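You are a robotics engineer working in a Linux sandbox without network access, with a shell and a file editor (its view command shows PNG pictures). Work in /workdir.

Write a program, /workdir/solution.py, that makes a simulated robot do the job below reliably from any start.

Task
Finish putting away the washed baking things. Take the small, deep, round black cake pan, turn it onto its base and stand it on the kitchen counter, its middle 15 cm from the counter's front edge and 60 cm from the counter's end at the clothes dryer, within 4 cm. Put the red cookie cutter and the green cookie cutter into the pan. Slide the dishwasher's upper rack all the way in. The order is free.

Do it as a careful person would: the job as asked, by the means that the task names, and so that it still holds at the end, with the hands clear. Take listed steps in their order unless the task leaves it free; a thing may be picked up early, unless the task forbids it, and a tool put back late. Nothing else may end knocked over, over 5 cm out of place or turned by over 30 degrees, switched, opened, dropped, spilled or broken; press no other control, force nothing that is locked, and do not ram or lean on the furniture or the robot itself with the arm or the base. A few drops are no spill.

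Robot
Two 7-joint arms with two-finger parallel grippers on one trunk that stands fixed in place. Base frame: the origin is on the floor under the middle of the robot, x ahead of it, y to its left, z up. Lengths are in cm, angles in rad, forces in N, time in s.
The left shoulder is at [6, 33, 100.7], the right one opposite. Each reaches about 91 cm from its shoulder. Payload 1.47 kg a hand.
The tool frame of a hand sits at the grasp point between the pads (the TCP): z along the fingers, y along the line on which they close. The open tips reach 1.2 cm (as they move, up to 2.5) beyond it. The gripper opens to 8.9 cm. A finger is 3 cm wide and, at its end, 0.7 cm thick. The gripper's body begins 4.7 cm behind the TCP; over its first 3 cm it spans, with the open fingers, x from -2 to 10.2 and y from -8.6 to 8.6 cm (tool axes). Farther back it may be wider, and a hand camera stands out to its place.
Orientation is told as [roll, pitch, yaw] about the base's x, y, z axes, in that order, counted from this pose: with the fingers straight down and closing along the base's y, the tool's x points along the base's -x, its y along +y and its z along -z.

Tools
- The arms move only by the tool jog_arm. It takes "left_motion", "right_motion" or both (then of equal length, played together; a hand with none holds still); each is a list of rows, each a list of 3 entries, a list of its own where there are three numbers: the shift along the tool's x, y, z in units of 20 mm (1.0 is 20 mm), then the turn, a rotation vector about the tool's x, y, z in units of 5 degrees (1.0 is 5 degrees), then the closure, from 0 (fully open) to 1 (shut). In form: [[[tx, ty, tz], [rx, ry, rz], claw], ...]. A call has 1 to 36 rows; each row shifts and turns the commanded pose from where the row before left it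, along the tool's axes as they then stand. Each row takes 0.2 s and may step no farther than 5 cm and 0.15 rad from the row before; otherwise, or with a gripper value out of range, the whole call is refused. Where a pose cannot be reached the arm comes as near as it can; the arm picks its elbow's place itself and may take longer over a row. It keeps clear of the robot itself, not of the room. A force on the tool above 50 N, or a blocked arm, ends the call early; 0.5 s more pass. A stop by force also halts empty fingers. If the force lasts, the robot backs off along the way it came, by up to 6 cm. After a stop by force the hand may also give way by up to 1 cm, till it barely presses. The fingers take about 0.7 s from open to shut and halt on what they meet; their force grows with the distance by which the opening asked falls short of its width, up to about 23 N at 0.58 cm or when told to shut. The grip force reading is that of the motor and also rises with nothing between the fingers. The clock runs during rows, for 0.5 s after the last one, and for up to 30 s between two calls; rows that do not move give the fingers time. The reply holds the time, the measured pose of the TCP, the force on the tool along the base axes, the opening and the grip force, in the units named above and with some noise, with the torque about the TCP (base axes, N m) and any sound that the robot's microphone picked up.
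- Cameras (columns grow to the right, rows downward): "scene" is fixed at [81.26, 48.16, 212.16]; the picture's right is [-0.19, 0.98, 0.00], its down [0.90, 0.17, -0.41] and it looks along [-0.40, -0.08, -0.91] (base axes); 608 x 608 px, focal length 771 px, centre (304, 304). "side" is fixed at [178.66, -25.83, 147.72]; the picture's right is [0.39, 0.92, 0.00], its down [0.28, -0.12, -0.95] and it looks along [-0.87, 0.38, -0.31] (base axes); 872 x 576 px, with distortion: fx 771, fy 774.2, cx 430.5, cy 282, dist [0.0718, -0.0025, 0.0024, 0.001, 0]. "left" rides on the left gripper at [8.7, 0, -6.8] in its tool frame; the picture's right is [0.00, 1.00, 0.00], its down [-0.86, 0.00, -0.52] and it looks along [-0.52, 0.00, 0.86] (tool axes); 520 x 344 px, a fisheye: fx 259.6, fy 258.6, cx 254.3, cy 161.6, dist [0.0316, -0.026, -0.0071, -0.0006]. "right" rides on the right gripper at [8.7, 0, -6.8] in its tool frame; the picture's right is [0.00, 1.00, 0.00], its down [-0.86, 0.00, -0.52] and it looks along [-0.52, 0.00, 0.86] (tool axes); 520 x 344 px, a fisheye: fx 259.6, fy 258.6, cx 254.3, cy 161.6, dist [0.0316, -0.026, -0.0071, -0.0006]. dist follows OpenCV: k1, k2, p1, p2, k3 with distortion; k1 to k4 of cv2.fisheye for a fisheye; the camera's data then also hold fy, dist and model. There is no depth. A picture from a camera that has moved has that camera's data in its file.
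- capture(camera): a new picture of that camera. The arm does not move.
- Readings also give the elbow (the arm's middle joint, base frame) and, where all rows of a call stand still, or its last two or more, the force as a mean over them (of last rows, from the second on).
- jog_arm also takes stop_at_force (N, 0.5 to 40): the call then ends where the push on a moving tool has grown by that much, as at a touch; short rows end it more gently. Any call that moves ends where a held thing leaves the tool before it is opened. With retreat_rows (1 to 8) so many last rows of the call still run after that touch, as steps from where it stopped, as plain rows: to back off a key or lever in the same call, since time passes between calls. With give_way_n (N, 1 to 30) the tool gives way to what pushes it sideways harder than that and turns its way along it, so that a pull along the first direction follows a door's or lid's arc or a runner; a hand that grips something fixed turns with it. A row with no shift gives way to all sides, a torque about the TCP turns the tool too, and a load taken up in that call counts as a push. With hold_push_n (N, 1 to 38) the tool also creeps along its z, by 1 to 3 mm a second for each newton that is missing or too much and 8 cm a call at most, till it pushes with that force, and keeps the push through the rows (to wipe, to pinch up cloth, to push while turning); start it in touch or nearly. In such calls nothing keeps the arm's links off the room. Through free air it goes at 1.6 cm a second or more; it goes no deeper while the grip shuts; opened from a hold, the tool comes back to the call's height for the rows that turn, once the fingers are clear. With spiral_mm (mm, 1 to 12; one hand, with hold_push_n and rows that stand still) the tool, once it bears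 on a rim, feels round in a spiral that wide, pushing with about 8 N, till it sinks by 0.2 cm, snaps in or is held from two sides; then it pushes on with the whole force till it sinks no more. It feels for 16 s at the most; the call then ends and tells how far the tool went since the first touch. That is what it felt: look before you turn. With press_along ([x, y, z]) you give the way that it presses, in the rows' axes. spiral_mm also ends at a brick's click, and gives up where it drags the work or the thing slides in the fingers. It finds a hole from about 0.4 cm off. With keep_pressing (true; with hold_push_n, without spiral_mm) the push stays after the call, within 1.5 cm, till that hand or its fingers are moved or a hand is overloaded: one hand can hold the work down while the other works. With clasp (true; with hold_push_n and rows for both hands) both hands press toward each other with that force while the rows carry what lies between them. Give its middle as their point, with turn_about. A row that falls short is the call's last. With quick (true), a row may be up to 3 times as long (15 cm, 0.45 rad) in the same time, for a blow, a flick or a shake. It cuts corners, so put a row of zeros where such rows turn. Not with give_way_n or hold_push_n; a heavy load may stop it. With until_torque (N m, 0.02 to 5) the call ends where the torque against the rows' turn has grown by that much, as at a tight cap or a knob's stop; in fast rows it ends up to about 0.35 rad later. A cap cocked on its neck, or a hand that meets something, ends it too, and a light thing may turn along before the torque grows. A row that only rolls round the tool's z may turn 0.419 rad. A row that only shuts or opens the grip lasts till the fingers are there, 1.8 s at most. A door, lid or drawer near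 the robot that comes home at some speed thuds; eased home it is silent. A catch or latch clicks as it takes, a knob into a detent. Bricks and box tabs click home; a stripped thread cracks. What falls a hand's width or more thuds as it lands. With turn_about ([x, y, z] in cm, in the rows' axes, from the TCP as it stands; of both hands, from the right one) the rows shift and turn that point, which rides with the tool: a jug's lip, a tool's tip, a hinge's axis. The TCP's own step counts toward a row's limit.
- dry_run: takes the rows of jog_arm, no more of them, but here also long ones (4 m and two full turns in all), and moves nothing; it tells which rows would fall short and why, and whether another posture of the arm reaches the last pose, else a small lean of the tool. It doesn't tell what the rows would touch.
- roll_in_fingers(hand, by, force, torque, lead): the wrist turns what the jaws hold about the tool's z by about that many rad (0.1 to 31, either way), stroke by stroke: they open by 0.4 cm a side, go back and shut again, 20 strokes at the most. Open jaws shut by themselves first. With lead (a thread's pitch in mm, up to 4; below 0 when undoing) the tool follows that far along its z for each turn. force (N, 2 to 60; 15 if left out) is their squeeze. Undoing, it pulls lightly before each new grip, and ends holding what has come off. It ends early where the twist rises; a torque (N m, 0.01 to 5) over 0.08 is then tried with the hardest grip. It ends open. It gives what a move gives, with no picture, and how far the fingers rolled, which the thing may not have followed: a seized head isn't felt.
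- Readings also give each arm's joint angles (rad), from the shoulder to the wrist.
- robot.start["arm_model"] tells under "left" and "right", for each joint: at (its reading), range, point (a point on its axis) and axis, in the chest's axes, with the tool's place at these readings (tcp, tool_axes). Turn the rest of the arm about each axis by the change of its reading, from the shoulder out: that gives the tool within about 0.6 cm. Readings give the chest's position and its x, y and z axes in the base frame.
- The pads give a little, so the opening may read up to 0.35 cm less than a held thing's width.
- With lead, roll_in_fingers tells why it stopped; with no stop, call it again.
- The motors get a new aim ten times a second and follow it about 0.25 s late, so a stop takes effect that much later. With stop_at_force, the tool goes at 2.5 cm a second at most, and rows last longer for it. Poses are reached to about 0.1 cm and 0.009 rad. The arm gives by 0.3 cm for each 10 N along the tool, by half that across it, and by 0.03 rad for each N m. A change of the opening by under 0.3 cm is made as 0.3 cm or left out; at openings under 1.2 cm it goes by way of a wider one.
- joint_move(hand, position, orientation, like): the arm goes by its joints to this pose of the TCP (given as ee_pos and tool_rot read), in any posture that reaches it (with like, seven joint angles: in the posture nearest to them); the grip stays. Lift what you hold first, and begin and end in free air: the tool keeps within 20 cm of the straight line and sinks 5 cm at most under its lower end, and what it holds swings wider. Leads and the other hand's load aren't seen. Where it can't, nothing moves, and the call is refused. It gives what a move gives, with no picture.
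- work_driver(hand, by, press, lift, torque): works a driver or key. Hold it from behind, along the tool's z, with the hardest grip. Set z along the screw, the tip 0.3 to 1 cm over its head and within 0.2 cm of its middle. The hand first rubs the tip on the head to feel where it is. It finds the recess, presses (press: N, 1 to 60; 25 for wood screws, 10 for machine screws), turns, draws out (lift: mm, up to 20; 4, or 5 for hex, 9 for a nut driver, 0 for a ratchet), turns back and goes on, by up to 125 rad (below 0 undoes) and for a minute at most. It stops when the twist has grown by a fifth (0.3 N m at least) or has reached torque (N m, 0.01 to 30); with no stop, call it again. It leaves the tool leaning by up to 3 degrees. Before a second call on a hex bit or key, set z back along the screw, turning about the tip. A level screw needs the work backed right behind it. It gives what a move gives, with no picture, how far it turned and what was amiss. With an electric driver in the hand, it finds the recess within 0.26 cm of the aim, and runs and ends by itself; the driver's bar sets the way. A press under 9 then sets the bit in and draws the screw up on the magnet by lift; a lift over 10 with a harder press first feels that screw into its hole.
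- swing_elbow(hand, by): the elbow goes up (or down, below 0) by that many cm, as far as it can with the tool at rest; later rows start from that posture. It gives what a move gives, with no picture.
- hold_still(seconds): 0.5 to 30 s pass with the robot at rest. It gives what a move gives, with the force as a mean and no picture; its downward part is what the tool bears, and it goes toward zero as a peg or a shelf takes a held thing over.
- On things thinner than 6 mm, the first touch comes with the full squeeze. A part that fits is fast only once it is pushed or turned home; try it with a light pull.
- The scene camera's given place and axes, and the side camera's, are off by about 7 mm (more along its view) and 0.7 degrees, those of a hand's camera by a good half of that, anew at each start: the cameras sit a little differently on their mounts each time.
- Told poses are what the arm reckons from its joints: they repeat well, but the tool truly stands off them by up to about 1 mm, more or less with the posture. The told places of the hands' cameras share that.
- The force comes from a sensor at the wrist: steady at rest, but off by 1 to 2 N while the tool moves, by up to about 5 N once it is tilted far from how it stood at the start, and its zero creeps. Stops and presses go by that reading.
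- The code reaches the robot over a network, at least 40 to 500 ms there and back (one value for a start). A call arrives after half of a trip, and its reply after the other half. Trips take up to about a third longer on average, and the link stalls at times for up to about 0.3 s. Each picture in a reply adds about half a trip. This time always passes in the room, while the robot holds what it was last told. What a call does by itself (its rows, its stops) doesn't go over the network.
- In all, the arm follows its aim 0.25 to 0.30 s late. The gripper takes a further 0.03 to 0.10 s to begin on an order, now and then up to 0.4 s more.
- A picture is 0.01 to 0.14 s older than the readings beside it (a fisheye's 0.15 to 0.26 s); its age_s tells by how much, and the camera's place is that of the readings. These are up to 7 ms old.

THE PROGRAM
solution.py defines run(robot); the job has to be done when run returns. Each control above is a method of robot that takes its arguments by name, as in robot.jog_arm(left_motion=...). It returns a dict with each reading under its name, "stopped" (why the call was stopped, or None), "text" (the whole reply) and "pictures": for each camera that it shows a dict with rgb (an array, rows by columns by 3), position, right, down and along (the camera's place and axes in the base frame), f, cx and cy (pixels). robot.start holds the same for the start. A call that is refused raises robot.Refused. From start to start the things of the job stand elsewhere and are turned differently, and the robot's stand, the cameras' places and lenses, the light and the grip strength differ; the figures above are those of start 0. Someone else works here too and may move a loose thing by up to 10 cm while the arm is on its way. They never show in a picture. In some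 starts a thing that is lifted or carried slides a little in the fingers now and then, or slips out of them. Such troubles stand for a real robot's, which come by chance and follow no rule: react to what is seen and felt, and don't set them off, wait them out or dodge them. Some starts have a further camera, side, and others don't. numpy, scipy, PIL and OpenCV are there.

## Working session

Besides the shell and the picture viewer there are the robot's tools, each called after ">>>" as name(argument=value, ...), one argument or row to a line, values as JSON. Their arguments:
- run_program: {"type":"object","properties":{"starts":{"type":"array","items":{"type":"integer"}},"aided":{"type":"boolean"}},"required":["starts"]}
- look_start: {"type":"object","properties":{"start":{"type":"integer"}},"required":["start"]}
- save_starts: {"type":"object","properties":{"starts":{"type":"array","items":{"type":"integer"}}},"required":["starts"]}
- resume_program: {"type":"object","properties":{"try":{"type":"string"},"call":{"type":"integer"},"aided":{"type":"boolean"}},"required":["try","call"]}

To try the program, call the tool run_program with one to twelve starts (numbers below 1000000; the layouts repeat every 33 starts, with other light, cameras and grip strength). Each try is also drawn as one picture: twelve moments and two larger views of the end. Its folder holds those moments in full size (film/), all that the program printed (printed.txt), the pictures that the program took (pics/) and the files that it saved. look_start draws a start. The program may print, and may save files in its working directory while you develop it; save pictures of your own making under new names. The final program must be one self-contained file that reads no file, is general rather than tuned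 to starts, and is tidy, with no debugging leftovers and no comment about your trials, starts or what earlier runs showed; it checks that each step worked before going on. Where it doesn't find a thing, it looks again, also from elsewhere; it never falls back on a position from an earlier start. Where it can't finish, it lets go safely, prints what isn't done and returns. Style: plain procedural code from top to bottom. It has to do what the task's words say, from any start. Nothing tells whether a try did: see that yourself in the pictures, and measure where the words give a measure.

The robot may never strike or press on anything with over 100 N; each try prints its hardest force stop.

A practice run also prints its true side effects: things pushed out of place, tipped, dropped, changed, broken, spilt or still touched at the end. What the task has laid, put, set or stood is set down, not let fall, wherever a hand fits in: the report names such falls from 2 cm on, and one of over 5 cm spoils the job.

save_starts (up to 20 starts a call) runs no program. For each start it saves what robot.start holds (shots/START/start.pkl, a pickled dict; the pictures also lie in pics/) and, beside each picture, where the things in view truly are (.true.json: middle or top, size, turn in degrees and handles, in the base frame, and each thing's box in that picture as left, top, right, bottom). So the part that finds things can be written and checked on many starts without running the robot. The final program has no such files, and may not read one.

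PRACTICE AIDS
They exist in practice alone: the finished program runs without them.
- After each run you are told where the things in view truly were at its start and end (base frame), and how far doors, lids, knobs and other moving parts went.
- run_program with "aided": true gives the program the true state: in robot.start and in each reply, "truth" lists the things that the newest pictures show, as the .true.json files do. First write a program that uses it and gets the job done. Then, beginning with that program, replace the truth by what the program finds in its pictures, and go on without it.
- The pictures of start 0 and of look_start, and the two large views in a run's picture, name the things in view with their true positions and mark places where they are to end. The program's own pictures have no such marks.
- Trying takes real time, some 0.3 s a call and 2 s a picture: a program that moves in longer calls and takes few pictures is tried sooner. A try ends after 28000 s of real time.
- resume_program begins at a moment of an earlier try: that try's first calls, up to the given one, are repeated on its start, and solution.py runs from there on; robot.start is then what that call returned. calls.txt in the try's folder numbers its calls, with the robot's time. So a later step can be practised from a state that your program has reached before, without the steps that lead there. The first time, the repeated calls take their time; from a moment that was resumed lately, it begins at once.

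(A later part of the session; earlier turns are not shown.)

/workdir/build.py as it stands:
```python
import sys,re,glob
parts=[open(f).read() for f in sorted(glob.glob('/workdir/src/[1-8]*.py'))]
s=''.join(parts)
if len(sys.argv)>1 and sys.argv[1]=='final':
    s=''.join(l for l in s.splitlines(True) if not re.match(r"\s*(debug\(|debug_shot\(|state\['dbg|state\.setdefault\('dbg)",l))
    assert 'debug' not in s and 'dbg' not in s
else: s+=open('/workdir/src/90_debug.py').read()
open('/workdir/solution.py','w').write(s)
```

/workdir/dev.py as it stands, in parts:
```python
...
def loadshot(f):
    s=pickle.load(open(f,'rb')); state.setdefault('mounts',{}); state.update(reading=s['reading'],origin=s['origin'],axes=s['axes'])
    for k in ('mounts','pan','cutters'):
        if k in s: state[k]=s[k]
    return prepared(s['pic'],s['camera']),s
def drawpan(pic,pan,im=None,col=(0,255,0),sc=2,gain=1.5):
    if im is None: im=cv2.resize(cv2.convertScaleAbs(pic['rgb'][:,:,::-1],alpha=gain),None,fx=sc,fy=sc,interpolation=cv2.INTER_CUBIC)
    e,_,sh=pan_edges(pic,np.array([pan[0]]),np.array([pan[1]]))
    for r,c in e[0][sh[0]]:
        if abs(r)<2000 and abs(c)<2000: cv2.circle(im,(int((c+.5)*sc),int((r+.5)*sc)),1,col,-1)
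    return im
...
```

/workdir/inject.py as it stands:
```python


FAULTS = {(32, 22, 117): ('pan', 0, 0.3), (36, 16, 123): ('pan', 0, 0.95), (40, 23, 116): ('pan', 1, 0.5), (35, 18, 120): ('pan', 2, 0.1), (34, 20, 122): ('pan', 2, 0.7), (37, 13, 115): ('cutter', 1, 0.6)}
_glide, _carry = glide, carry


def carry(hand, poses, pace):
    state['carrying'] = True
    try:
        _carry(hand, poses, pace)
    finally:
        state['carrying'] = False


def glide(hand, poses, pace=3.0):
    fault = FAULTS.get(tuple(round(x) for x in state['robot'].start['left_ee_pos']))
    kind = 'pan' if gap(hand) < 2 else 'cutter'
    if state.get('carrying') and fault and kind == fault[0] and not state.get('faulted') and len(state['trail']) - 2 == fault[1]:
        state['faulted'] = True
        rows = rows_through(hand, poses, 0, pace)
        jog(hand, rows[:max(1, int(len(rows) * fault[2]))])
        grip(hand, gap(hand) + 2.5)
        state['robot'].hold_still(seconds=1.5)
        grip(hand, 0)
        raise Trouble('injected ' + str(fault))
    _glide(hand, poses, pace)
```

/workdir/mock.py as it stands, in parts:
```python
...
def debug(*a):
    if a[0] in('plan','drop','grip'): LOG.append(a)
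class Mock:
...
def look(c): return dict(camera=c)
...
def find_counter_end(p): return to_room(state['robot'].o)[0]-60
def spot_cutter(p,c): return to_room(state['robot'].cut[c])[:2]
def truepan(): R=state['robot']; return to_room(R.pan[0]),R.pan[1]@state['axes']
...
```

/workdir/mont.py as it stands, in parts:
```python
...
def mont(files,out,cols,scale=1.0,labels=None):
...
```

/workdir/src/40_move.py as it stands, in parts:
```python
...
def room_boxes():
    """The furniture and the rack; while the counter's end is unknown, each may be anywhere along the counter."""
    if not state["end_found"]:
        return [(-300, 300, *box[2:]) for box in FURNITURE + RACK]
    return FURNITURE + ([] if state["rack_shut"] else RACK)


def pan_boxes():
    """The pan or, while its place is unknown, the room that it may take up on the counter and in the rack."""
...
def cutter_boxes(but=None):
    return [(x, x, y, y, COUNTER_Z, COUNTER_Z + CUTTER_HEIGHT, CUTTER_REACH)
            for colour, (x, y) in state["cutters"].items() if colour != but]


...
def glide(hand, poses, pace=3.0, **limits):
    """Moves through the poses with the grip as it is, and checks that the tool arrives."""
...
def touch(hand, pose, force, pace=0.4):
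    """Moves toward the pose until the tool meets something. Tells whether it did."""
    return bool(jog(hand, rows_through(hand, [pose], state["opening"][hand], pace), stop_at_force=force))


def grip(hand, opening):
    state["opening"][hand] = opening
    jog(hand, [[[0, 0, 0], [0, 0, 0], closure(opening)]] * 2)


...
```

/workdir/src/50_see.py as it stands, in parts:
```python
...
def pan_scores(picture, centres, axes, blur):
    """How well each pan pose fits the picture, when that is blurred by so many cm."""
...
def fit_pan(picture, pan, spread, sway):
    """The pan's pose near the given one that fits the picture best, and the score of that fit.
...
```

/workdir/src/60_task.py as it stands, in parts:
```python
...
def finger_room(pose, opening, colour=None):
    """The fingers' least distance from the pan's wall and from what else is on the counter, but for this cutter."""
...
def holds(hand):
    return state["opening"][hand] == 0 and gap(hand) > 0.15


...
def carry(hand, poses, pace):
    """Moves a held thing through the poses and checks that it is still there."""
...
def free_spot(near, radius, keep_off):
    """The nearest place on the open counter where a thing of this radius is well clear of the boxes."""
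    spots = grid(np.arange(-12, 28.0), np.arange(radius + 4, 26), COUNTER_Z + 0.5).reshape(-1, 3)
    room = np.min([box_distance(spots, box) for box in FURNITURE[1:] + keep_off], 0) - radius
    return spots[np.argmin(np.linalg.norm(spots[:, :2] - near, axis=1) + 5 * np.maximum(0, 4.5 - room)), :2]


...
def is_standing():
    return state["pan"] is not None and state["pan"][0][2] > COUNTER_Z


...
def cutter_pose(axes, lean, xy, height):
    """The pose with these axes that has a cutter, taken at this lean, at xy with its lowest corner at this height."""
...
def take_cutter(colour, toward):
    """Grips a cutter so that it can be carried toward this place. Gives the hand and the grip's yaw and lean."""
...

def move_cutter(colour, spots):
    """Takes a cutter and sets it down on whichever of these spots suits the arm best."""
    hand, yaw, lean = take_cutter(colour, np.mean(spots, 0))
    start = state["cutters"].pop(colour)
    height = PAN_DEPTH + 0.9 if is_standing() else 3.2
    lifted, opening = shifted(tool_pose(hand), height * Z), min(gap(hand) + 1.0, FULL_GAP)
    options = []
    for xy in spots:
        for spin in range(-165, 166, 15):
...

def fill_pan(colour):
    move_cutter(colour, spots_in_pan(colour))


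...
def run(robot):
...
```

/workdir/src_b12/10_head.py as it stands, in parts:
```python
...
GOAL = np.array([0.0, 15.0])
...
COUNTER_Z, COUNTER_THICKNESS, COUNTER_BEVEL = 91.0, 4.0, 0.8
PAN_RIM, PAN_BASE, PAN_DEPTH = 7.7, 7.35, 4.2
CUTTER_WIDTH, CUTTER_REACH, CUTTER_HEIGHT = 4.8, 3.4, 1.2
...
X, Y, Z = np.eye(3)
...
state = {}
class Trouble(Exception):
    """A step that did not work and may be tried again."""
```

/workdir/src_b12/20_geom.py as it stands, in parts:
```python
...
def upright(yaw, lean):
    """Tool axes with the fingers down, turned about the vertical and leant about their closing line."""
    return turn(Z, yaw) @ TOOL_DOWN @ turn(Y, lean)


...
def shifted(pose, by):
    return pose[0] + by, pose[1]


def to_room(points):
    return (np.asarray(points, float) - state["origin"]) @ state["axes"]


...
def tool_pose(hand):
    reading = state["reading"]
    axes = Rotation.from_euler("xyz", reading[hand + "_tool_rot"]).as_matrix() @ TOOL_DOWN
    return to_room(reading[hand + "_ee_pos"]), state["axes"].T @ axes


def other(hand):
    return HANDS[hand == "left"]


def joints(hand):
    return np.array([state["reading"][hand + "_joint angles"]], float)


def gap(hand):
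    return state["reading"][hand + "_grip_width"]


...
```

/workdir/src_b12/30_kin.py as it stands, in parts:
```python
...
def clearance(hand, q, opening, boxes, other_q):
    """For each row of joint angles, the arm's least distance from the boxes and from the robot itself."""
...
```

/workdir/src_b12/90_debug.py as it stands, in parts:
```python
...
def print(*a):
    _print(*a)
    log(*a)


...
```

```bash
cd /workdir && sed -i 's/^def spot_cutter(p,c): /def spot_cutter(p,c,h=0): /' mock.py && (OMP_NUM_THREADS=1 timeout 550 python3 mock.py m 0 7 10 29 26 27 3 4 > v/m1.txt 2>&1 & OMP_NUM_THREADS=1 timeout 550 python3 mock.py m 1 2 5 6 8 9 11 12 > v/m2.txt 2>&1; wait); cat v/m1.txt v/m2.txt | cut -c1-520
```

```text
== 0 [-17. -54.] 90 {'red': [15.0, 7.0], 'green': [26.0, 18.0]}
Done.
   v counter's end l 0.91 | v counter l 0.64 | v rack l 6.65 | pan l 2.21 (15, -1, 0) | v counter l 0.27 | red cutter l 1.24 (0,) | grip 1 4.8 | drop 2.3 | v counter l 0.1 | green cutter l 3.59 (-15,) | grip 1 4.8 | drop 3.67 | v counter l 0.14 | rack l 2.44 | v counter l 0.59 sim 172 cpu 27
== 7 [-17. -54.] 0 {'red': [13.0, 15.0], 'green': [26.0, 9.0]}
Done.
   v counter's end l 0.53 | v counter r 0.59 | v rack r 6.78 | pan r 0.71 (0, -1, 0) | v counter r 0.15 | red cutter r 1.37 (0,) | grip 2 4.8 | drop 2.3 | v counter r 0.32 | green cutter r 3.35 (-15,) | grip 1 4.8 | drop 3.7 | v counter r 0.26 | rack r 2.01 | v counter r 0.85 sim 179 cpu 24
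== 10 [-12. -54.] 45 {'red': [23.0, 7.0], 'green': [35.0, 3.0]}
Done.
   v counter's end l 0.72 | v counter r 2.05 | v rack r 6.82 | pan l 3.59 (-30, 1, 0) | v counter l 0.42 | red cutter l 1.77 (0,) | grip 2 4.8 | drop 2.47 | v counter l 0.16 | green cutter l 6.32 (-30,) | grip 1 4.8 | drop 5.69 | v counter l 0.49 | rack r 2.18 | v counter l 0.36 sim 206 cpu 28
== 29 [-17. -54.] 0 {'red': [10.0, 25.0], 'green': [25.0, 13.0]}
Done.
   v counter's end l 0.58 | v counter r 0.6 | v rack r 6.78 | pan r 0.71 (0, -1, 0) | v counter r 0.15 | red cutter r 2.52 (15,) | grip 1 4.8 | drop 1.21 | v counter r 0.08 | green cutter r 2.32 (-15,) | grip 1 4.8 | drop 3.59 | v counter r 0.4 | rack r 1.96 | v counter r 0.85 sim 167 cpu 24
== 26 [-17. -49.] 45 {'red': [45.0, 3.0], 'green': [10.0, 14.0]}
Trouble: the left arm has no clear way with the red cutter
Trouble: the left arm has no clear way with the red cutter
Trouble: the left arm has no clear way with the red cutter
Trouble: the left arm has no clear way with the red cutter
Trouble: the left arm has no clear way with the red cutter
Not done: the red cutter is not in the pan
   v counter's end l 0.41 | v counter r 2.03 | v rack r 6.81 | green cutter l 1.52 (0,) | grip 2 4.8 | drop 0.71 | v counter l 0.22 | pan r 3.18 (-30, -1, -30) | v counter l 0.47 | green cutter l 1.3 (0,) | grip 1 4.8 | drop 2.47 | v counter l 0.18 | red cutter l 13.27 (-42,) | grip 2 6.4 | red cutter l 12.37 (-42,) | grip 2 6.4 | red cutter l 12.36 (-42,) | grip 2 6.4 | red cutter l 12.36 (-42,) | grip 2 6.4 | red cutter l 12.35 (-42,) | grip 2 6.4 | rack r 2.11 | v counter l 0.47 sim 318 cpu 66
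== 27 [ -7. -49.] 45 {'red': [43.0, 4.0], 'green': [12.0, 29.0]}
Trouble: the left arm has no clear way with the red cutter
Trouble: the left arm has no clear way with the red cutter
Trouble: the left arm has no clear way with the red cutter
Trouble: the left arm has no clear way with the red cutter
Trouble: the left arm has no clear way with the red cutter
Not done: the red cutter is not in the pan
   v counter's end l 0.47 | v counter l 0.98 | v rack r 6.86 | pan l 2.52 (15, -1, 0) | v counter l 0.39 | green cutter l 2.38 (-15,) | grip 2 4.8 | drop 1.55 | v counter l 0.25 | red cutter l 9.23 (-42,) | grip 3 4.8 | red cutter l 8.62 (-42,) | grip 3 4.8 | red cutter l 8.62 (-42,) | grip 3 4.8 | red cutter l 8.62 (-42,) | grip 3 4.8 | red cutter l 8.62 (-42,) | grip 3 4.8 | rack r 2.17 | v counter l 0.37 sim 354 cpu 40
== 3 [-12. -54.] 45 {'red': [20.0, 5.0], 'green': [6.0, 16.0]}
Done.
   v counter's end l 0.69 | v counter r 2.01 | v rack r 6.8 | green cutter l 1.38 (0,) | grip 1 4.8 | drop 0.71 | v counter l 0.25 | pan l 3.23 (-30, 1, 0) | v counter l 0.43 | green cutter l 1.36 (0,) | grip 1 4.8 | drop 2.3 | v counter l 0.17 | red cutter l 1.24 (0,) | grip 2 4.8 | drop 2.8 | v counter l 0.15 | rack r 2.16 | v counter l 0.36 sim 220 cpu 44
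== 4 [-17. -49.] 45 {'red': [25.0, 13.0], 'green': [20.0, 27.0]}
Done.
   v counter's end l 0.46 | v counter r 2.08 | v rack r 6.79 | pan r 2.69 (-30, -1, -30) | v counter l 0.47 | green cutter l 2.86 (15,) | grip 2 4.8 | drop 4.41 | v counter l 0.09 | red cutter l 2.56 (-15,) | grip 2 4.8 | drop 5.76 | v counter l 0.2 | rack r 2.12 | v counter l 0.47 sim 204 cpu 25
== 1 [-12. -49.] 45 {'red': [18.0, 27.0], 'green': [1.0, 32.0]}
Done.
   v counter's end l 0.42 | v counter r 1.98 | v rack r 6.85 | pan r 3.42 (-30, -1, -30) | v counter l 0.42 | green cutter l 8.6 (42,) | grip 2 6.7 | drop 5.86 | v counter l 0.2 | red cutter l 2.46 (15,) | grip 2 4.8 | drop 3.79 | v counter l 0.19 | rack r 2.14 | v counter l 0.42 sim 198 cpu 21
== 2 [-17. -54.] 45 {'red': [4.0, 14.0], 'green': [24.0, 13.0]}
Done.
   v counter's end l 0.71 | v counter r 2.03 | v rack r 6.83 | red cutter l 1.96 (-15,) | grip 2 4.8 | drop 1.17 | v counter l 0.46 | pan r 6.01 (-45, -1, -30) | v counter l 0.42 | red cutter l 1.84 (15,) | grip 1 4.8 | drop 0.81 | v counter l 0.14 | green cutter l 2.03 (-15,) | grip 3 4.8 | drop 2.64 | v counter l 0.18 | rack r 2.11 | v counter l 0.42 sim 252 cpu 38
== 5 [-17. -49.] 45 {'red': [24.0, 8.0], 'green': [4.0, 14.0]}
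Done.
   v counter's end l 0.42 | v counter r 2.09 | v rack r 6.79 | green cutter l 1.44 (0,) | grip 2 4.8 | drop 0.71 | v counter l 0.22 | pan r 3.19 (-30, -1, -30) | v counter l 0.47 | green cutter l 1.54 (0,) | grip 1 4.8 | drop 2.47 | v counter l 0.18 | red cutter l 1.97 (-15,) | grip 1 4.8 | drop 1.2 | v counter l 0.19 | rack r 2.12 | v counter l 0.47 sim 216 cpu 40
== 6 [-12. -54.] 45 {'red': [10.0, 12.0], 'green': [16.0, 3.0]}
Done.
   v counter's end l 0.67 | v counter r 2.03 | v rack r 6.82 | red cutter l 1.4 (0,) | grip 2 4.8 | drop 0.71 | v counter l 0.39 | pan l 3.25 (-30, 1, 0) | v counter l 0.43 | red cutter l 1.31 (0,) | grip 2 4.8 | drop 2.47 | v counter l 0.14 | green cutter l 1.19 (0,) | grip 2 4.8 | drop 3.13 | v counter l 0.11 | rack r 2.18 | v counter l 0.36 sim 232 cpu 44
== 8 [-12. -49.] 45 {'red': [9.0, 30.0], 'green': [3.0, 5.0]}
Done.
   v counter's end l 0.39 | v counter r 2.05 | v rack r 6.85 | green cutter l 1.43 (0,) | grip 2 4.8 | drop 0.71 | v counter l 0.21 | pan l 3.19 (-30, 1, 0) | v counter l 0.4 | red cutter l 2.82 (-15,) | grip 1 4.8 | drop 1.81 | v counter l 0.33 | green cutter l 1.23 (0,) | grip 2 4.8 | drop 2.97 | v counter l 0.26 | rack r 2.14 | v counter l 0.42 sim 224 cpu 49
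== 9 [-12. -54.] 45 {'red': [24.0, 8.0], 'green': [11.0, 16.0]}
Done.
   v counter's end l 0.69 | v counter r 2.04 | v rack r 6.82 | green cutter l 1.44 (0,) | grip 1 4.8 | drop 0.71 | v counter l 0.21 | pan l 3.22 (-30, 1, 0) | v counter l 0.43 | green cutter l 1.42 (0,) | grip 2 4.8 | drop 2.3 | v counter l 0.06 | red cutter l 2.04 (15,) | grip 2 4.8 | drop 3.74 | v counter l 0.31 | rack r 2.18 | v counter l 0.37 sim 221 cpu 41
== 11 [-17. -49.] 45 {'red': [5.0, 12.0], 'green': [26.0, 6.0]}
Done.
   v counter's end l 0.49 | v counter r 2.07 | v rack r 6.79 | red cutter l 1.45 (0,) | grip 1 4.8 | drop 0.71 | v counter l 0.34 | pan r 3.16 (-30, -1, -30) | v counter l 0.47 | red cutter l 1.29 (0,) | grip 2 4.8 | drop 2.47 | v counter l 0.22 | green cutter l 2.32 (-15,) | grip 2 4.8 | drop 2.65 | v counter l 0.26 | rack r 2.12 | v counter l 0.47 sim 227 cpu 40
== 12 [-22. -49.] 45 {'red': [17.0, 33.0], 'green': [3.0, 9.0]}
Done.
   v counter's end l 0.42 | v counter r 2.08 | v rack r 6.78 | green cutter l 1.45 (0,) | grip 1 4.8 | drop 0.71 | v counter l 0.46 | pan r 2.97 (-30, -1, -30) | v counter l 0.53 | green cutter l 1.48 (0,) | grip 2 4.8 | drop 2.47 | v counter l 0.13 | red cutter l 6.19 (-30,) | grip 1 4.8 | drop 5.47 | v counter l 0.52 | rack r 2.08 | v counter l 0.53 sim 231 cpu 30
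```

```bash
cd /workdir && cat > t_noway.py <<'E'
import sys
sys.argv=['x','m']
src=open('/workdir/mock.py').read().split("if __name__=='__main__':")[0]
exec(src)
_plan=plan
def plan(hands,options,opening,boxes,from_here=False):
    r=_plan(hands,options,opening,boxes,from_here)
    if from_here and not r and len(options)>=150 :
        h=hands[0]; print('fail',len(options),tool_pose(h)[0].round(1),tool_pose(h)[1].round(2).tolist(),joints(h).round(2),'clear now',clearance(h,joints(h),opening,boxes,state['rest'][other(h)]))
        for k in (1,2,3):
            rr=_plan(hands,[(c,p[:k],x) for c,p,x in options],opening,boxes,True); print(k,len(rr))
        print([round(c,1) for c,_,_ in options][::20])
        raise SystemExit
    return r
for i in (26,27):
    try: run(Mock(i,moved=True))
    except SystemExit: pass
E
OMP_NUM_THREADS=1 python3 t_noway.py
```

```text
fail 200 [44.   2.8 93.8] [[-0.64, -0.5, 0.58], [-0.37, 0.87, 0.33], [-0.67, -0.0, -0.74]] [[ 0.52  0.97 -0.01  0.97 -0.34  0.51 -2.65]] clear now [1.42702031]
1 200
2 6
3 0
[np.float64(3.9), np.float64(8.5), np.float64(10.0), np.float64(10.6), np.float64(11.0), np.float64(11.3), np.float64(11.5), np.float64(11.9), np.float64(12.5), np.float64(13.1)]
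fail 200 [42.   3.6 93.8] [[-0.59, -0.61, 0.53], [-0.45, 0.79, 0.41], [-0.67, -0.0, -0.74]] [[ 0.56  0.54 -0.14  1.68 -0.58  0.27 -2.3 ]] clear now [1.6567603]
1 200
2 0
3 0
[np.float64(2.7), np.float64(7.1), np.float64(9.6), np.float64(10.2), np.float64(10.7), np.float64(11.0), np.float64(11.4), np.float64(11.8), np.float64(12.3), np.float64(12.8)]
```

```bash
cd /workdir && python3 - <<'E'
T='src/60_task.py'
s=open(T).read()
a=s.index('def move_cutter'); b=s.index('def fill_pan')
s=s[:a]+'''def spare_spot(colour):
    """A free place for a cutter on the open counter, beside the pan's goal."""
    goal_box = (GOAL[0], GOAL[0], GOAL[1], GOAL[1], COUNTER_Z, COUNTER_Z + PAN_DEPTH, PAN_RIM)
    return free_spot((state["cutters"][colour] + GOAL) / 2, CUTTER_REACH, [goal_box] + pan_boxes() + cutter_boxes(colour))


def ways_down(hand, colour, yaw, lean, spots):
    """Ways to lift the held cutter and lower it onto a spot. Each choice is the spot and the cutter's height over it."""
    height = PAN_DEPTH + 0.9 if is_standing() else 3.2
    lifted, opening = shifted(tool_pose(hand), height * Z), gap(hand) + 1.0
    options = []
    for xy in spots:
        for spin in range(-165, 166, 15):
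            for tilt in {0, min(abs(lean), 12), min(abs(lean), 24)}:
                axes = upright(yaw + spin, lean - tilt * np.sign(lean))
                over, down = cutter_pose(axes, lean, xy, height), cutter_pose(axes, lean, xy, 0.3)
                room = min(finger_room(shifted(down, rise * Z), opening, colour) for rise in (0, 2))
                options.append((abs(spin) / 90 + (tilt / 15) ** 2 + 8 * max(0, 1 - room), [lifted, over, down],
                                (xy, height + CUTTER_WIDTH / 2 * np.sin(np.radians(tilt)))))
    return plan([hand], sorted(options, key=lambda option: option[0])[:200], opening, room_boxes(), from_here=True)


def move_cutter(colour, spots):
    """Takes a cutter and sets it down on one of these spots or, if its grip reaches none, where it is easier to take."""
    hand, yaw, lean = take_cutter(colour, np.mean(spots, 0))
    ways = ways_down(hand, colour, yaw, lean, spots) or ways_down(hand, colour, yaw, lean, [spare_spot(colour)])
    if not ways:
        raise Trouble(f"the {hand} arm has no clear way with the {colour} cutter")
    (lifted, over, down), (xy, height) = ways[0][3:]
    debug('drop', round(ways[0][0], 2), xy.round(1), down[1][:, 2].round(2), down[1][:, 1].round(2))
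    del state["cutters"][colour]
    state["to_check"] = xy
    carry(hand, [lifted, over], 2)

    # The cutter may have rolled or slid between the fingers, so the hand makes up for where it shows.
    held_at, opening = spot_cutter(look(hand), colour, height), gap(hand) + 1.0
    error = np.zeros(3) if held_at is None else np.append(held_at - xy, 0)
    debug('held', error.round(2), round(finger_room(shifted(down, -error), opening, colour), 2))
    if 0.3 < np.linalg.norm(error) < 2.5 and finger_room(shifted(down, -error), opening, colour) > 0.3:
        over, down = shifted(over, -error), shifted(down, -error)
        carry(hand, [over], 1)

    state["trail"].append(over)
    touch(hand, shifted(down, -1.0 * Z), 3)
    debug('set down', (tool_pose(hand)[0] - down[0]).round(2))
    if not holds(hand) or tool_pose(hand)[0][2] > down[0][2] + CUTTER_HEIGHT + 0.6:
        raise Trouble(f"the {colour} cutter did not come down where it should")
    glide(hand, [shifted(tool_pose(hand), 0.15 * Z)], 0.5)
    grip(hand, opening)
    state["cutters"][colour] = xy
    glide(hand, [shifted(over, 3 * Z)], 1.5)
    state["working"] = None


def clear_goal(colour):
    move_cutter(colour, [spare_spot(colour)])


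'''+s[b:]
open(T,'w').write(s)
E
(OMP_NUM_THREADS=1 timeout 560 python3 mock.py m 26 27 13 14 15 16 17 18 19 20 21 > v/m1.txt 2>&1 & OMP_NUM_THREADS=1 timeout 560 python3 mock.py m 22 23 24 25 28 30 31 32 2 9 > v/m2.txt 2>&1; wait); cat v/m1.txt v/m2.txt | sed 's/v counter[^|]*| //g; s/v rack[^|]*| //' | cut -c1-420
```

```text
== 26 [-17. -49.] 45 {'red': [45.0, 3.0], 'green': [10.0, 14.0]}
Done.
   green cutter l 1.52 (0,) | grip 2 4.8 | drop 0.71 | pan r 3.18 (-30, -1, -30) | green cutter l 1.3 (0,) | grip 1 4.8 | drop 2.47 | red cutter l 13.29 (-42,) | grip 2 6.4 | drop 3.33 | red cutter l 1.84 (15,) | grip 2 4.8 | drop 2.35 | rack r 2.11 | v counter l 0.47 sim 276 cpu 47
== 27 [ -7. -49.] 45 {'red': [43.0, 4.0], 'green': [12.0, 29.0]}
Done.
   pan l 2.52 (15, -1, 0) | green cutter l 2.38 (-15,) | grip 2 4.8 | drop 1.55 | red cutter l 9.25 (-42,) | grip 3 4.8 | drop 3.32 | red cutter l 1.22 (0,) | grip 1 4.8 | drop 2.47 | rack r 2.17 | v counter l 0.37 sim 261 cpu 33
== 13 [-17. -49.] 45 {'red': [22.0, 15.0], 'green': [8.0, 32.0]}
Done.
   pan r 2.68 (-30, -1, -30) | green cutter l 4.46 (-15,) | grip 2 4.8 | drop 3.9 | red cutter l 1.92 (15,) | grip 2 4.8 | drop 2.15 | rack r 2.11 | v counter l 0.47 sim 212 cpu 21
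== 14 [-17. -54.] 45 {'red': [15.0, 6.0], 'green': [13.0, 32.0]}
Done.
   pan r 5.86 (-45, -1, -30) | red cutter l 1.16 (0,) | grip 1 4.8 | drop 2.3 | green cutter l 4.87 (-30,) | grip 1 4.8 | drop 4.08 | rack r 2.14 | v counter l 0.41 sim 183 cpu 24
== 15 [ -7. -49.] 45 {'red': [19.0, 6.0], 'green': [24.0, 28.0]}
Done.
   pan l 2.52 (15, -1, 0) | red cutter l 1.19 (0,) | grip 2 4.8 | drop 2.47 | green cutter l 4.31 (30,) | grip 1 4.8 | drop 4.26 | rack r 2.17 | v counter l 0.37 sim 195 cpu 30
== 16 [-12. -49.] 45 {'red': [12.0, 18.0], 'green': [4.0, 6.0]}
Done.
   green cutter l 1.43 (0,) | grip 2 4.8 | drop 0.71 | pan l 3.19 (-30, 1, 0) | red cutter l 1.25 (0,) | grip 1 4.8 | drop 2.3 | green cutter l 1.2 (0,) | grip 2 4.8 | drop 2.63 | rack r 2.12 | v counter l 0.42 sim 226 cpu 38
== 17 [-22. -49.] 45 {'red': [23.0, 21.0], 'green': [19.0, 11.0]}
Done.
   pan r 2.53 (-30, -1, -30) | green cutter l 1.73 (15,) | grip 1 4.8 | drop 0.65 | red cutter l 4.08 (30,) | grip 4 4.8 | drop 3.93 | rack r 2.07 | v counter l 0.53 sim 202 cpu 26
== 18 [-17. -49.] 45 {'red': [16.0, 9.0], 'green': [6.0, 9.0]}
Done.
   green cutter l 1.99 (-15,) | grip 2 4.8 | drop 0.67 | pan r 3.15 (-30, -1, -30) | red cutter l 1.2 (0,) | grip 1 4.8 | drop 2.3 | green cutter l 1.82 (15,) | grip 2 4.8 | drop 2.48 | rack r 2.12 | v counter l 0.47 sim 243 cpu 41
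== 19 [ -7. -59.] 45 {'red': [13.0, 13.0], 'green': [14.0, 24.0]}
Done.
   pan l 1.96 (15, -1, 0) | red cutter l 1.17 (0,) | grip 2 4.8 | drop 2.47 | green cutter l 1.91 (15,) | grip 4 4.8 | drop 1.29 | rack l 2.65 | v counter l 0.55 sim 207 cpu 26
== 20 [-12. -49.] 45 {'red': [4.0, 13.0], 'green': [12.0, 5.0]}
Done.
   red cutter l 1.43 (0,) | grip 1 4.8 | drop 0.71 | pan l 3.21 (-30, 1, 0) | green cutter l 1.19 (0,) | grip 1 4.8 | drop 2.3 | red cutter l 1.29 (0,) | grip 2 4.8 | drop 2.63 | rack r 2.12 | v counter l 0.42 sim 218 cpu 44
== 21 [-17. -49.] 45 {'red': [1.0, 5.0], 'green': [10.0, 19.0]}
Done.
   red cutter l 1.44 (0,) | grip 1 4.8 | drop 0.71 | green cutter l 1.65 (15,) | grip 2 4.8 | drop 0.84 | pan r 3.15 (-30, -1, -30) | red cutter l 1.22 (0,) | grip 2 4.8 | drop 2.47 | green cutter l 1.87 (15,) | grip 3 4.8 | drop 1.46 | rack r 2.11 | v counter l 0.47 sim 276 cpu 51
== 22 [-17. -49.] 45 {'red': [16.0, 27.0], 'green': [25.0, 24.0]}
Done.
   pan r 2.69 (-30, -1, -30) | red cutter l 3.99 (-15,) | grip 2 4.8 | drop 2.36 | green cutter l 4.89 (30,) | grip 1 4.8 | drop 5.04 | rack r 2.11 | v counter l 0.47 sim 202 cpu 24
== 23 [-12. -54.] 45 {'red': [21.0, 4.0], 'green': [4.0, 3.0]}
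Done.
   pan l 3.6 (-30, 1, 0) | green cutter l 1.26 (0,) | grip 2 4.8 | drop 2.47 | red cutter l 1.28 (0,) | grip 1 4.8 | drop 2.97 | rack r 2.16 | v counter l 0.38 sim 194 cpu 29
== 24 [-17. -49.] 45 {'red': [6.0, 14.0], 'green': [26.0, 18.0]}
Done.
   red cutter l 1.47 (0,) | grip 1 4.8 | drop 0.71 | pan r 3.16 (-30, -1, -30) | red cutter l 1.24 (0,) | grip 4 4.8 | drop 4.56 | green cutter l 2.89 (-15,) | grip 1 4.8 | drop 3.22 | rack r 2.1 | v counter l 0.47 sim 238 cpu 35
== 25 [-22. -49.] 45 {'red': [17.0, 10.0], 'green': [3.0, 5.0]}
Done.
   green cutter l 2.2 (15,) | grip 1 4.8 | drop 0.51 | pan r 2.98 (-30, -1, -30) | red cutter l 1.67 (15,) | grip 2 4.8 | drop 0.65 | green cutter l 1.81 (15,) | grip 1 4.8 | drop 2.83 | rack r 2.07 | v counter l 0.53 sim 236 cpu 41
== 28 [-12. -54.] 45 {'red': [18.0, 6.0], 'green': [24.0, 28.0]}
Done.
   pan l 3.6 (-30, 1, 0) | red cutter l 1.22 (0,) | grip 1 4.8 | drop 2.3 | green cutter l 4.48 (30,) | grip 1 4.8 | drop 4.46 | rack r 2.18 | v counter l 0.38 sim 180 cpu 27
== 30 [-17. -49.] 45 {'red': [6.0, 10.0], 'green': [36.0, 3.0]}
Done.
   red cutter l 1.46 (0,) | grip 4 4.8 | drop 0.71 | pan r 3.15 (-30, -1, -30) | red cutter l 1.27 (0,) | grip 4 4.8 | drop 4.56 | green cutter l 6.48 (-30,) | grip 1 4.8 | drop 6.45 | rack r 2.1 | v counter l 0.47 sim 283 cpu 38
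== 31 [-17. -49.] 45 {'red': [18.0, 18.0], 'green': [23.0, 3.0]}
Done.
   pan r 2.7 (-30, -1, -30) | red cutter l 1.86 (15,) | grip 2 4.8 | drop 0.81 | green cutter l 1.51 (0,) | grip 2 4.8 | drop 3.3 | rack r 2.11 | v counter l 0.47 sim 201 cpu 29
== 32 [-12. -49.] 45 {'red': [14.0, 7.0], 'green': [10.0, 18.0]}
Done.
   green cutter l 1.5 (0,) | grip 2 4.8 | drop 0.71 | pan l 3.23 (-30, 1, 0) | red cutter l 1.21 (0,) | grip 2 4.8 | drop 2.47 | green cutter l 1.45 (0,) | grip 1 4.8 | drop 2.3 | rack r 2.14 | v counter l 0.42 sim 223 cpu 39
== 2 [-17. -54.] 45 {'red': [4.0, 14.0], 'green': [24.0, 13.0]}
Done.
   red cutter l 1.96 (-15,) | grip 2 4.8 | drop 1.17 | pan r 6.01 (-45, -1, -30) | red cutter l 1.84 (15,) | grip 1 4.8 | drop 0.81 | green cutter l 2.03 (-15,) | grip 2 4.8 | drop 2.61 | rack r 2.11 | v counter l 0.42 sim 241 cpu 36
== 9 [-12. -54.] 45 {'red': [24.0, 8.0], 'green': [11.0, 16.0]}
Done.
   green cutter l 1.44 (0,) | grip 1 4.8 | drop 0.71 | pan l 3.22 (-30, 1, 0) | green cutter l 1.42 (0,) | grip 2 4.8 | drop 2.3 | red cutter l 2.07 (15,) | grip 2 4.8 | drop 3.74 | rack r 2.18 | v counter l 0.37 sim 221 cpu 36
```

```bash
cd /workdir && python3 - <<'E'
s=open('inject.py').read()
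a=s.index('FAULTS'); b=s.index('\n',a)
s=s[:a]+"FAULTS = {(32, 22, 117): ('pan', 2, 0.85), (35, 18, 120): ('pan', 2, 0.1), (34, 20, 122): ('pan', 1, 0.85)}"+s[b:]
s=s.replace('gap(hand) + 2.5','gap(hand) + 4.5')
open('inject.py','w').write(s)
E
python3 build.py && cat inject.py >> solution.py && python3 -c "import solution"
```

```text
(no output)
```

>>> run_program(
  starts=[5,13,15,3],
  aided=true,
)

```text
start 5: the program ran to its end; ended at 316 s after 162 calls; force stops 0; side effects: none; picture: runs/013_start5/film.png
truly, at the start (base frame, cm): cake pan middle [70.3, -19.4, 73.3], turned -135.0 degrees; left counter top [62.9, 24.8, 91.0], turned -135.0 degrees; cookie mold middle [72.1, 14.1, 91.6], turned -140.0 degrees; cookie mold middle [67.2, 24.8, 91.6], turned 163.0 degrees; upper dishwasher rack middle [72.0, -6.6, 67.5], slid to 36.0 (shut 0.0, open 38.0); shaker lid middle [40.6, 51.3, 109.9], turned -135.0 degrees; radio tuning knob middle [57.5, 52.6, 125.8], turned to 40.0 degrees (shut 0.0, open 240.0); shaker cup middle [40.6, 51.3, 99.3], turned -135.0 degrees
truly, at the end (base frame, cm): cake pan middle [57.7, 32.6, 93.1], turned -164.0 degrees; left counter top [62.9, 24.8, 91.0], turned -135.0 degrees; cookie mold middle [59.6, 36.0, 92.0], turned 60.0 degrees; cookie mold middle [55.0, 30.3, 92.0], turned -136.0 degrees; upper dishwasher rack middle [97.4, 18.9, 67.5], slid to -0.0 (shut 0.0, open 38.0); shaker lid middle [40.6, 51.3, 109.9], turned -135.0 degrees; radio power button middle [44.8, 66.1, 125.8], slid to -0.0 (shut 0.0, open 0.3); drink mix tub middle [31.8, 60.1, 95.7], turned -90.0 degrees; shaker cup middle [40.6, 51.3, 99.3], turned -135.0 degrees; radio tuning knob middle [57.5,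 52.6, 125.8], turned to 40.0 degrees (shut 0.0, open 240.0); soy sauce bottle middle [42.8, 77.4, 100.2], turned -85.0 degrees; air freshener can middle [38.9, 88.4, 103.0], turned -85.0 degrees
truly, parts that move: upper dishwasher rack slides from 0 (shut) to 380 (open) mm: 360 at the start, -0 to 360 on the way, -0 at the end; radio tuning knob turns from 0 (shut) to 240 (open) degrees: 40 at the start, 40 to 40 on the way, 40 at the end; radio power button slides from 0 (shut) to 3 (open) mm: -0 at the start, -0 to -0 on the way, -0 at the end; cup size dial turns from 0 (shut) to 120 (open) degrees: 60 at the start, 60 to 60 on the way, 60 at the end; brew button slides from 0 (shut) to 3 (open) mm: -0 at the start, -0 to -0 on the way, -0 at the end; brewer lid turns from 0 (shut) to 80 (open) degrees: -0 at the start, -0 to -0 on the way, -0 at the end; bug lamp tray slides from 0 (shut) to 60 (open) mm: 0 at the start, 0 to 0 on the way, 0 at the end; towel chest top drawer slides from 0 (shut) to 370 (open) mm: 0 at the start, 0 to 0 on the way, 0 at the end
Done.

start 13: the program ran to its end; ended at 321 s after 151 calls; force stops 0; side effects: none; picture: runs/013_start13/film.png
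truly, at the start (base frame, cm): cake pan middle [70.3, -19.4, 73.3], turned -135.0 degrees; left counter top [62.9, 24.8, 91.0], turned -135.0 degrees; cookie mold middle [62.8, 18.4, 91.6], turned 54.0 degrees; cookie mold middle [74.3, 27.1, 91.6], turned -123.0 degrees; upper dishwasher rack middle [72.0, -6.6, 67.5], slid to 36.0 (shut 0.0, open 38.0); shaker lid middle [40.6, 51.3, 109.9], turned -135.0 degrees; shaker cup middle [40.6, 51.3, 99.3], turned -135.0 degrees; radio tuning knob middle [57.5, 52.6, 125.8], turned to 40.0 degrees (shut 0.0, open 240.0)
truly, at the end (base frame, cm): cake pan middle [57.2, 33.5, 93.1], turned -115.0 degrees; left counter top [62.9, 24.8, 91.0], turned -135.0 degrees; cookie mold middle [54.8, 31.0, 92.0], turned 45.0 degrees; cookie mold middle [59.0, 36.6, 92.0], turned 58.0 degrees; upper dishwasher rack middle [97.4, 18.9, 67.5], slid to -0.0 (shut 0.0, open 38.0); radio power button middle [44.8, 66.1, 125.8], slid to -0.0 (shut 0.0, open 0.3); shaker lid middle [40.6, 51.3, 109.9], turned -135.0 degrees; drink mix tub middle [31.8, 60.1, 95.7], turned -90.0 degrees; shaker cup middle [40.6, 51.3, 99.3], turned -135.0 degrees; radio tuning knob middle [57.5, 52.6, 125.8], turned to 40.0 degrees (shut 0.0, open 240.0); soy sauce bottle middle [42.8, 77.4, 100.2], turned -85.0 degrees; air freshener can middle [38.9, 88.4, 103.0], turned -85.0 degrees
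truly, parts that move: upper dishwasher rack slides from 0 (shut) to 380 (open) mm: 360 at the start, -0 to 360 on the way, -0 at the end; radio tuning knob turns from 0 (shut) to 240 (open) degrees: 40 at the start, 40 to 40 on the way, 40 at the end; radio power button slides from 0 (shut) to 3 (open) mm: -0 at the start, -0 to -0 on the way, -0 at the end; cup size dial turns from 0 (shut) to 120 (open) degrees: 60 at the start, 60 to 60 on the way, 60 at the end; brew button slides from 0 (shut) to 3 (open) mm: -0 at the start, -0 to -0 on the way, -0 at the end; brewer lid turns from 0 (shut) to 80 (open) degrees: -0 at the start, -0 to -0 on the way, -0 at the end; lower dishwasher rack slides from 0 (shut) to 460 (open) mm: 440 at the start, 440 to 440 on the way, 440 at the end; towel chest top drawer slides from 0 (shut) to 370 (open) mm: 0 at the start, 0 to 0 on the way, 0 at the end
Trouble: injected ('pan', 2, 0.1)
Done.

start 15: the program ran to its end; ended at 300 s after 144 calls; force stops 0; side effects: none; picture: runs/013_start15/film.png
truly, at the start (base frame, cm): cake pan middle [63.2, -12.3, 73.3], turned -135.0 degrees; left counter top [55.9, 31.8, 91.0], turned -135.0 degrees; cookie mold middle [56.3, 25.6, 91.6], turned -6.0 degrees; cookie mold middle [70.4, 25.1, 91.6], turned 156.0 degrees; upper dishwasher rack middle [64.9, 0.5, 67.5], slid to 36.0 (shut 0.0, open 38.0); cup size dial middle [70.7, 10.2, 113.2], turned to 60.0 degrees (shut 0.0, open 120.0); brew button middle [76.8, 4.7, 113.2], slid to -0.0 (shut 0.0, open 0.3); shaker lid middle [33.6, 58.3, 109.9], turned -135.0 degrees; radio tuning knob middle [50.4, 59.6, 125.8], turned to 40.0 degrees (shut 0.0, open 240.0); brewer lid middle [78.2, 11.7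, 117.3], turned to -0.0 degrees (shut 0.0, open 80.0)
truly, at the end (base frame, cm): cake pan middle [50.7, 40.3, 93.1], turned -131.0 degrees; left counter top [55.9, 31.8, 91.0], turned -135.0 degrees; cookie mold middle [49.7, 37.0, 92.0], turned -16.0 degrees; cookie mold middle [50.7, 43.8, 92.0], turned 91.0 degrees; upper dishwasher rack middle [90.4, 26.0, 67.5], slid to -0.0 (shut 0.0, open 38.0); shaker lid middle [33.6, 58.3, 109.9], turned -135.0 degrees; radio power button middle [37.7, 73.1, 125.8], slid to -0.0 (shut 0.0, open 0.3); shaker cup middle [33.6, 58.3, 99.3], turned -135.0 degrees; drink mix tub middle [24.7, 67.2, 95.7], turned -90.0 degrees; radio tuning knob middle [50.4, 59.6, 125.8], turned to 40.0 degrees (shut 0.0, open 240.0); soy sauce bottle middle [35.7, 84.5, 100.2], turned -85.0 degrees; air freshener can middle [31.8, 95.5, 103.0], turned -85.0 degrees
truly, parts that move: upper dishwasher rack slides from 0 (shut) to 380 (open) mm: 360 at the start, -0 to 360 on the way, -0 at the end; cup size dial turns from 0 (shut) to 120 (open) degrees: 60 at the start, 60 to 60 on the way, 60 at the end; brew button slides from 0 (shut) to 3 (open) mm: -0 at the start, -0 to -0 on the way, -0 at the end; radio tuning knob turns from 0 (shut) to 240 (open) degrees: 40 at the start, 40 to 40 on the way, 40 at the end; brewer lid turns from 0 (shut) to 80 (open) degrees: -0 at the start, -0 to -0 on the way, -0 at the end; radio power button slides from 0 (shut) to 3 (open) mm: -0 at the start, -0 to -0 on the way, -0 at the end; bug lamp switch turns from 0 (shut) to 40 (open) degrees: -0 at the start, -0 to -0 on the way, -0 at the end; lower dishwasher rack slides from 0 (shut) to 460 (open) mm: 440 at the start, 440 to 440 on the way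, 440 at the end
Trouble: injected ('pan', 1, 0.85)
Done.

start 3: the program ran to its end; ended at 352 s after 164 calls; force stops 0; side effects: cake pan was let fall 2 cm into its place; picture: runs/013_start3/film.png
truly, at the start (base frame, cm): cake pan middle [70.3, -12.3, 73.3], turned -135.0 degrees; left counter top [62.9, 31.8, 91.0], turned -135.0 degrees; cookie mold middle [59.1, 22.5, 91.6], turned 155.0 degrees; cookie mold middle [69.4, 32.2, 91.6], turned -64.0 degrees; upper dishwasher rack middle [72.0, 0.5, 67.5], slid to 36.0 (shut 0.0, open 38.0); shaker lid middle [40.6, 58.3, 109.9], turned -135.0 degrees; shaker cup middle [40.6, 58.3, 99.3], turned -135.0 degrees; cup size dial middle [77.8, 10.2, 113.2], turned to 60.0 degrees (shut 0.0, open 120.0)
truly, at the end (base frame, cm): cake pan middle [57.7, 34.1, 93.1], turned -140.0 degrees; left counter top [62.9, 31.8, 91.0], turned -135.0 degrees; cookie mold middle [61.2, 36.0, 92.0], turned 120.0 degrees; cookie mold middle [54.1, 33.0, 92.0], turned -76.0 degrees; upper dishwasher rack middle [97.4, 26.0, 67.5], slid to -0.0 (shut 0.0, open 38.0); shaker lid middle [40.6, 58.3, 109.9], turned -135.0 degrees; radio power button middle [44.8, 73.1, 125.8], slid to -0.0 (shut 0.0, open 0.3); drink mix tub middle [31.8, 67.2, 95.7], turned -90.0 degrees; shaker cup middle [40.6, 58.3, 99.3], turned -135.0 degrees; radio tuning knob middle [57.5, 59.6, 125.8], turned to 40.0 degrees (shut 0.0, open 240.0); soy sauce bottle middle [42.8, 84.5, 100.2], turned -85.0 degrees
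truly, parts that move: upper dishwasher rack slides from 0 (shut) to 380 (open) mm: 360 at the start, -0 to 360 on the way, -0 at the end; cup size dial turns from 0 (shut) to 120 (open) degrees: 60 at the start, 60 to 60 on the way, 60 at the end; radio tuning knob turns from 0 (shut) to 240 (open) degrees: 40 at the start, 40 to 40 on the way, 40 at the end; radio power button slides from 0 (shut) to 3 (open) mm: -0 at the start, -0 to -0 on the way, -0 at the end; brew button slides from 0 (shut) to 3 (open) mm: -0 at the start, -0 to -0 on the way, -0 at the end; brewer lid turns from 0 (shut) to 80 (open) degrees: -0 at the start, -0 to -0 on the way, -0 at the end; bug lamp switch turns from 0 (shut) to 40 (open) degrees: -0 at the start, -0 to -0 on the way, -0 at the end; bug lamp tray slides from 0 (shut) to 60 (open) mm: 0 at the start, 0 to 0 on the way, 0 at the end
Trouble: injected ('pan', 2, 0.85)
Trouble: the pan is not where it was
Trouble: the pan is not where it was
Trouble: the pan is not where it was
Trouble: the pan is not where it was
Not done: the pan does not stand at its place
```

```bash
cd /workdir && grep -v '^swing\|^jog' runs/013_start3/log.txt | sed -n '/injected/,$p' | cut -c1-220 | head -44; grep -h "^held\|^grip\|^set down" runs/013_*/log.txt | tr '\n' ';'
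```

```text
Trouble: injected ('pan', 2, 0.85)
plan a view of the counter left 0.41 1 [ -6.4  15.  113.9] [ 0.29 -0.   -0.96] [ 0.96 -0.    0.29] None cpu=11
shot 8 left [('cake ', [4.2, 10.4, 93.1], 0, -140.0), ('cooki', [13.5, 3.3, 91.6], 0, 155.0), ('cooki', [13.8, 17.4, 91.6], 0, -64.0)]
pan on counter [ 4.46 10.38 93.1 ] 1.36 
cutter red 0.26 [13.8  3.2] 
cutter green 0.19 [13.8 17.4] 
plan the pan left 0.36 1 [  0.3   3.2 103.6] [ 0.04  0.07 -1.  ] [ 0.87 -0.5   0.  ] (array([-0.5      , -0.8660254,  0.       ]), 0, -1, 0) cpu=19
shot 9 left [('cake ', [4.2, 10.4, 93.1], 0, -140.0), ('cooki', [13.5, 3.3, 91.6], 0, 155.0), ('cooki', [13.8, 17.4, 91.6], 0, -64.0)]
pan close [ 3.82  9.46 93.1 ] [0. 0. 1.] 0.28 
Trouble: the pan is not where it was
plan a view of the counter left 0.2 1 [ -1.9  10.4 113.9] [ 0.29 -0.   -0.96] [ 0.96 -0.    0.29] None cpu=20
shot 10 left [('cake ', [4.2, 10.4, 93.1], 0, -140.0), ('cooki', [13.5, 3.3, 91.6], 0, 155.0), ('cooki', [13.8, 17.4, 91.6], 0, -64.0)]
pan on counter [ 4.37 10.47 93.1 ] 1.32 
cutter red 0.79 [13.6  3.4] 
cutter green 0.79 [14.  17.4] 
plan the pan left 0.33 1 [  0.2   3.3 103.6] [ 0.04  0.07 -1.  ] [ 0.87 -0.5   0.  ] (array([-0.5      , -0.8660254,  0.       ]), 0, -1, 0) cpu=29
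shot 11 left [('cake ', [4.2, 10.4, 93.1], 0, -140.0), ('cooki', [13.5, 3.3, 91.6], 0, 155.0), ('cooki', [13.8, 17.4, 91.6], 0, -64.0)]
pan close [ 3.54  9.76 93.1 ] [0. 0. 1.] 0.3 
Trouble: the pan is not where it was
plan a view of the counter left 0.2 1 [ -2.   10.5 113.9] [ 0.29 -0.   -0.96] [ 0.96 -0.    0.29] None cpu=29
shot 12 left [('cake ', [4.2, 10.4, 93.1], 0, -140.0), ('cooki', [13.5, 3.3, 91.6], 0, 155.0), ('cooki', [13.8, 17.4, 91.6], 0, -64.0)]
pan on counter [ 4.39 10.45 93.1 ] 1.39 
cutter red 0.76 [13.6  3.4] 
cutter green 0.8 [14.  17.4] 
plan the pan left 0.33 1 [  0.2   3.3 103.6] [ 0.04  0.07 -1.  ] [ 0.87 -0.5   0.  ] (array([-0.5      , -0.8660254,  0.       ]), 0, -1, 0) cpu=38
shot 13 left [('cake ', [4.2, 10.4, 93.1], 0, -140.0), ('cooki', [13.5, 3.3, 91.6], 0, 155.0), ('cooki', [13.8, 17.4, 91.6], 0, -64.0)]
pan close [ 3.48  9.71 93.1 ] [0. 0. 1.] 0.31 
Trouble: the pan is not where it was
plan a view of the counter left 0.2 1 [ -2.   10.5 113.9] [ 0.29 -0.   -0.96] [ 0.96 -0.    0.29] None cpu=39
shot 14 left [('cake ', [4.2, 10.4, 93.1], 0, -140.0), ('cooki', [13.5, 3.3, 91.6], 0, 155.0), ('cooki', [13.8, 17.4, 91.6], 0, -64.0)]
pan on counter [ 4.38 10.46 93.1 ] 1.38 
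cutter red 0.76 [13.6  3.4] 
cutter green 0.8 [14.  17.4] 
plan the pan left 0.33 1 [  0.2   3.3 103.6] [ 0.04  0.07 -1.  ] [ 0.87 -0.5   0.  ] (array([-0.5      , -0.8660254,  0.       ]), 0, -1, 0) cpu=48
shot 15 left [('cake ', [4.2, 10.4, 93.1], 0, -140.0), ('cooki', [13.5, 3.3, 91.6], 0, 155.0), ('cooki', [13.8, 17.4, 91.6], 0, -64.0)]
pan close [ 3.7   9.33 93.1 ] [0. 0. 1.] 0.28 
Trouble: the pan is not where it was
plan a view of the counter left 0.2 1 [ -2.   10.5 113.9] [ 0.29 -0.   -0.96] [ 0.96 -0.    0.29] None cpu=48
shot 16 left [('cake ', [4.2, 10.4, 93.1], 0, -140.0), ('cooki', [13.5, 3.3, 91.6], 0, 155.0), ('cooki', [13.8, 17.4, 91.6], 0, -64.0)]
pan on counter [ 4.4  10.47 93.1 ] 1.34 
cutter red 0.77 [13.6  3.4] 
cutter green 0.8 [14.  17.4] 
plan the green cutter left 1.41 1 [ 14.   17.4 102.5] [ 0.  0. -1.] [0.87 0.5  0.  ] (210, 0) cpu=51
shot 17 left [('cake ', [4.2, 10.4, 93.1], 0, -140.0), ('cooki', [13.5, 3.3, 91.6], 0, 155.0), ('cooki', [13.8, 17.4, 91.6], 0, -64.0)]
set down [ 0.02 -0.07  0.18] ;grip red [285] 4.88 ;held [0.18 0.03 0.  ] 0.63 ;set down [0.15 0.07 0.05] ;grip green [270] 4.88 ;held [-0.03  0.1   0.  ] 1.36 ;set down [-0.01  0.11  0.16] ;set down [0.1  0.02 0.77] ;grip red [300] 4.82 ;held [-0.01  0.04  0.  ] 0.75 ;set down [0.03 0.12 0.11] ;grip green [0] 5.11 ;held [-0.62  0.57  0.  ] 1.3 ;set down [-0.03  0.01 -0.1 ] ;grip green [210, np.float64(240.0)] 4.79 ;held [-0.25 -0.04  0.  ] 0.79 ;set down [-0.03 -0.03  0.16] ;grip red [135, np.float64(165.0), np.float64(150.0), np.float64(120.0)] 4.79 ;held [-0.15  0.01  0.  ] 0.77 ;set down [ 0.08 -0.    0.01] ;grip green [0, np.float64(-45.0)] 4.9 ;held [-1.2  0.2  0. ] 3.1 ;set down [ 0.02 -0.04 -0.02] ;set down [-0.02 -0.03 -0.5 ] ;grip green [270] 5.03 ;held [-0.23 -0.38  0.  ]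 1.38 ;set down [ 0.08  0.05 -0.14] ;grip red [240, np.float64(277.5), np.float64(255.0)] 4.96 ;held [-0.2   1.26  0.  ] 0.77 ;set down [-0.01  0.01 -0.16] ;
```

```bash
cd /workdir && cat > t_close.py <<'E'
from dev import *
ims=[];lab=[]
for n in (8,9,11):
    pic,s=loadshot(f'runs/013_start3/shot_{n:03d}.pkl')
    tp=[(to_room(t['centre']),Z) for t in s['truth'] if t['name']=='cake pan'][0]
    print(n,pan_scores(pic,tp[0][None],Z[None],0.12), fit_pan(pic,tp,[1.5,1.5,0],0))
    ims.append(drawpan(pic,tp,sc=1)); lab.append(str(n))
mont(ims,'v/a.png',3,1.0,lab)
E
python3 t_close.py
```

```text
8 [0.8962616] ((array([ 4.46419608, 10.37622939, 93.1       ]), array([0., 0., 1.])), np.float32(1.3646066))
9 [0.04418645] ((array([ 3.81662962,  9.45864882, 93.1       ]), array([0., 0., 1.])), np.float32(0.2783533))
11 [0.06940247] ((array([ 3.61666558,  9.88321022, 93.1       ]), array([0., 0., 1.])), np.float32(0.3080609))
```

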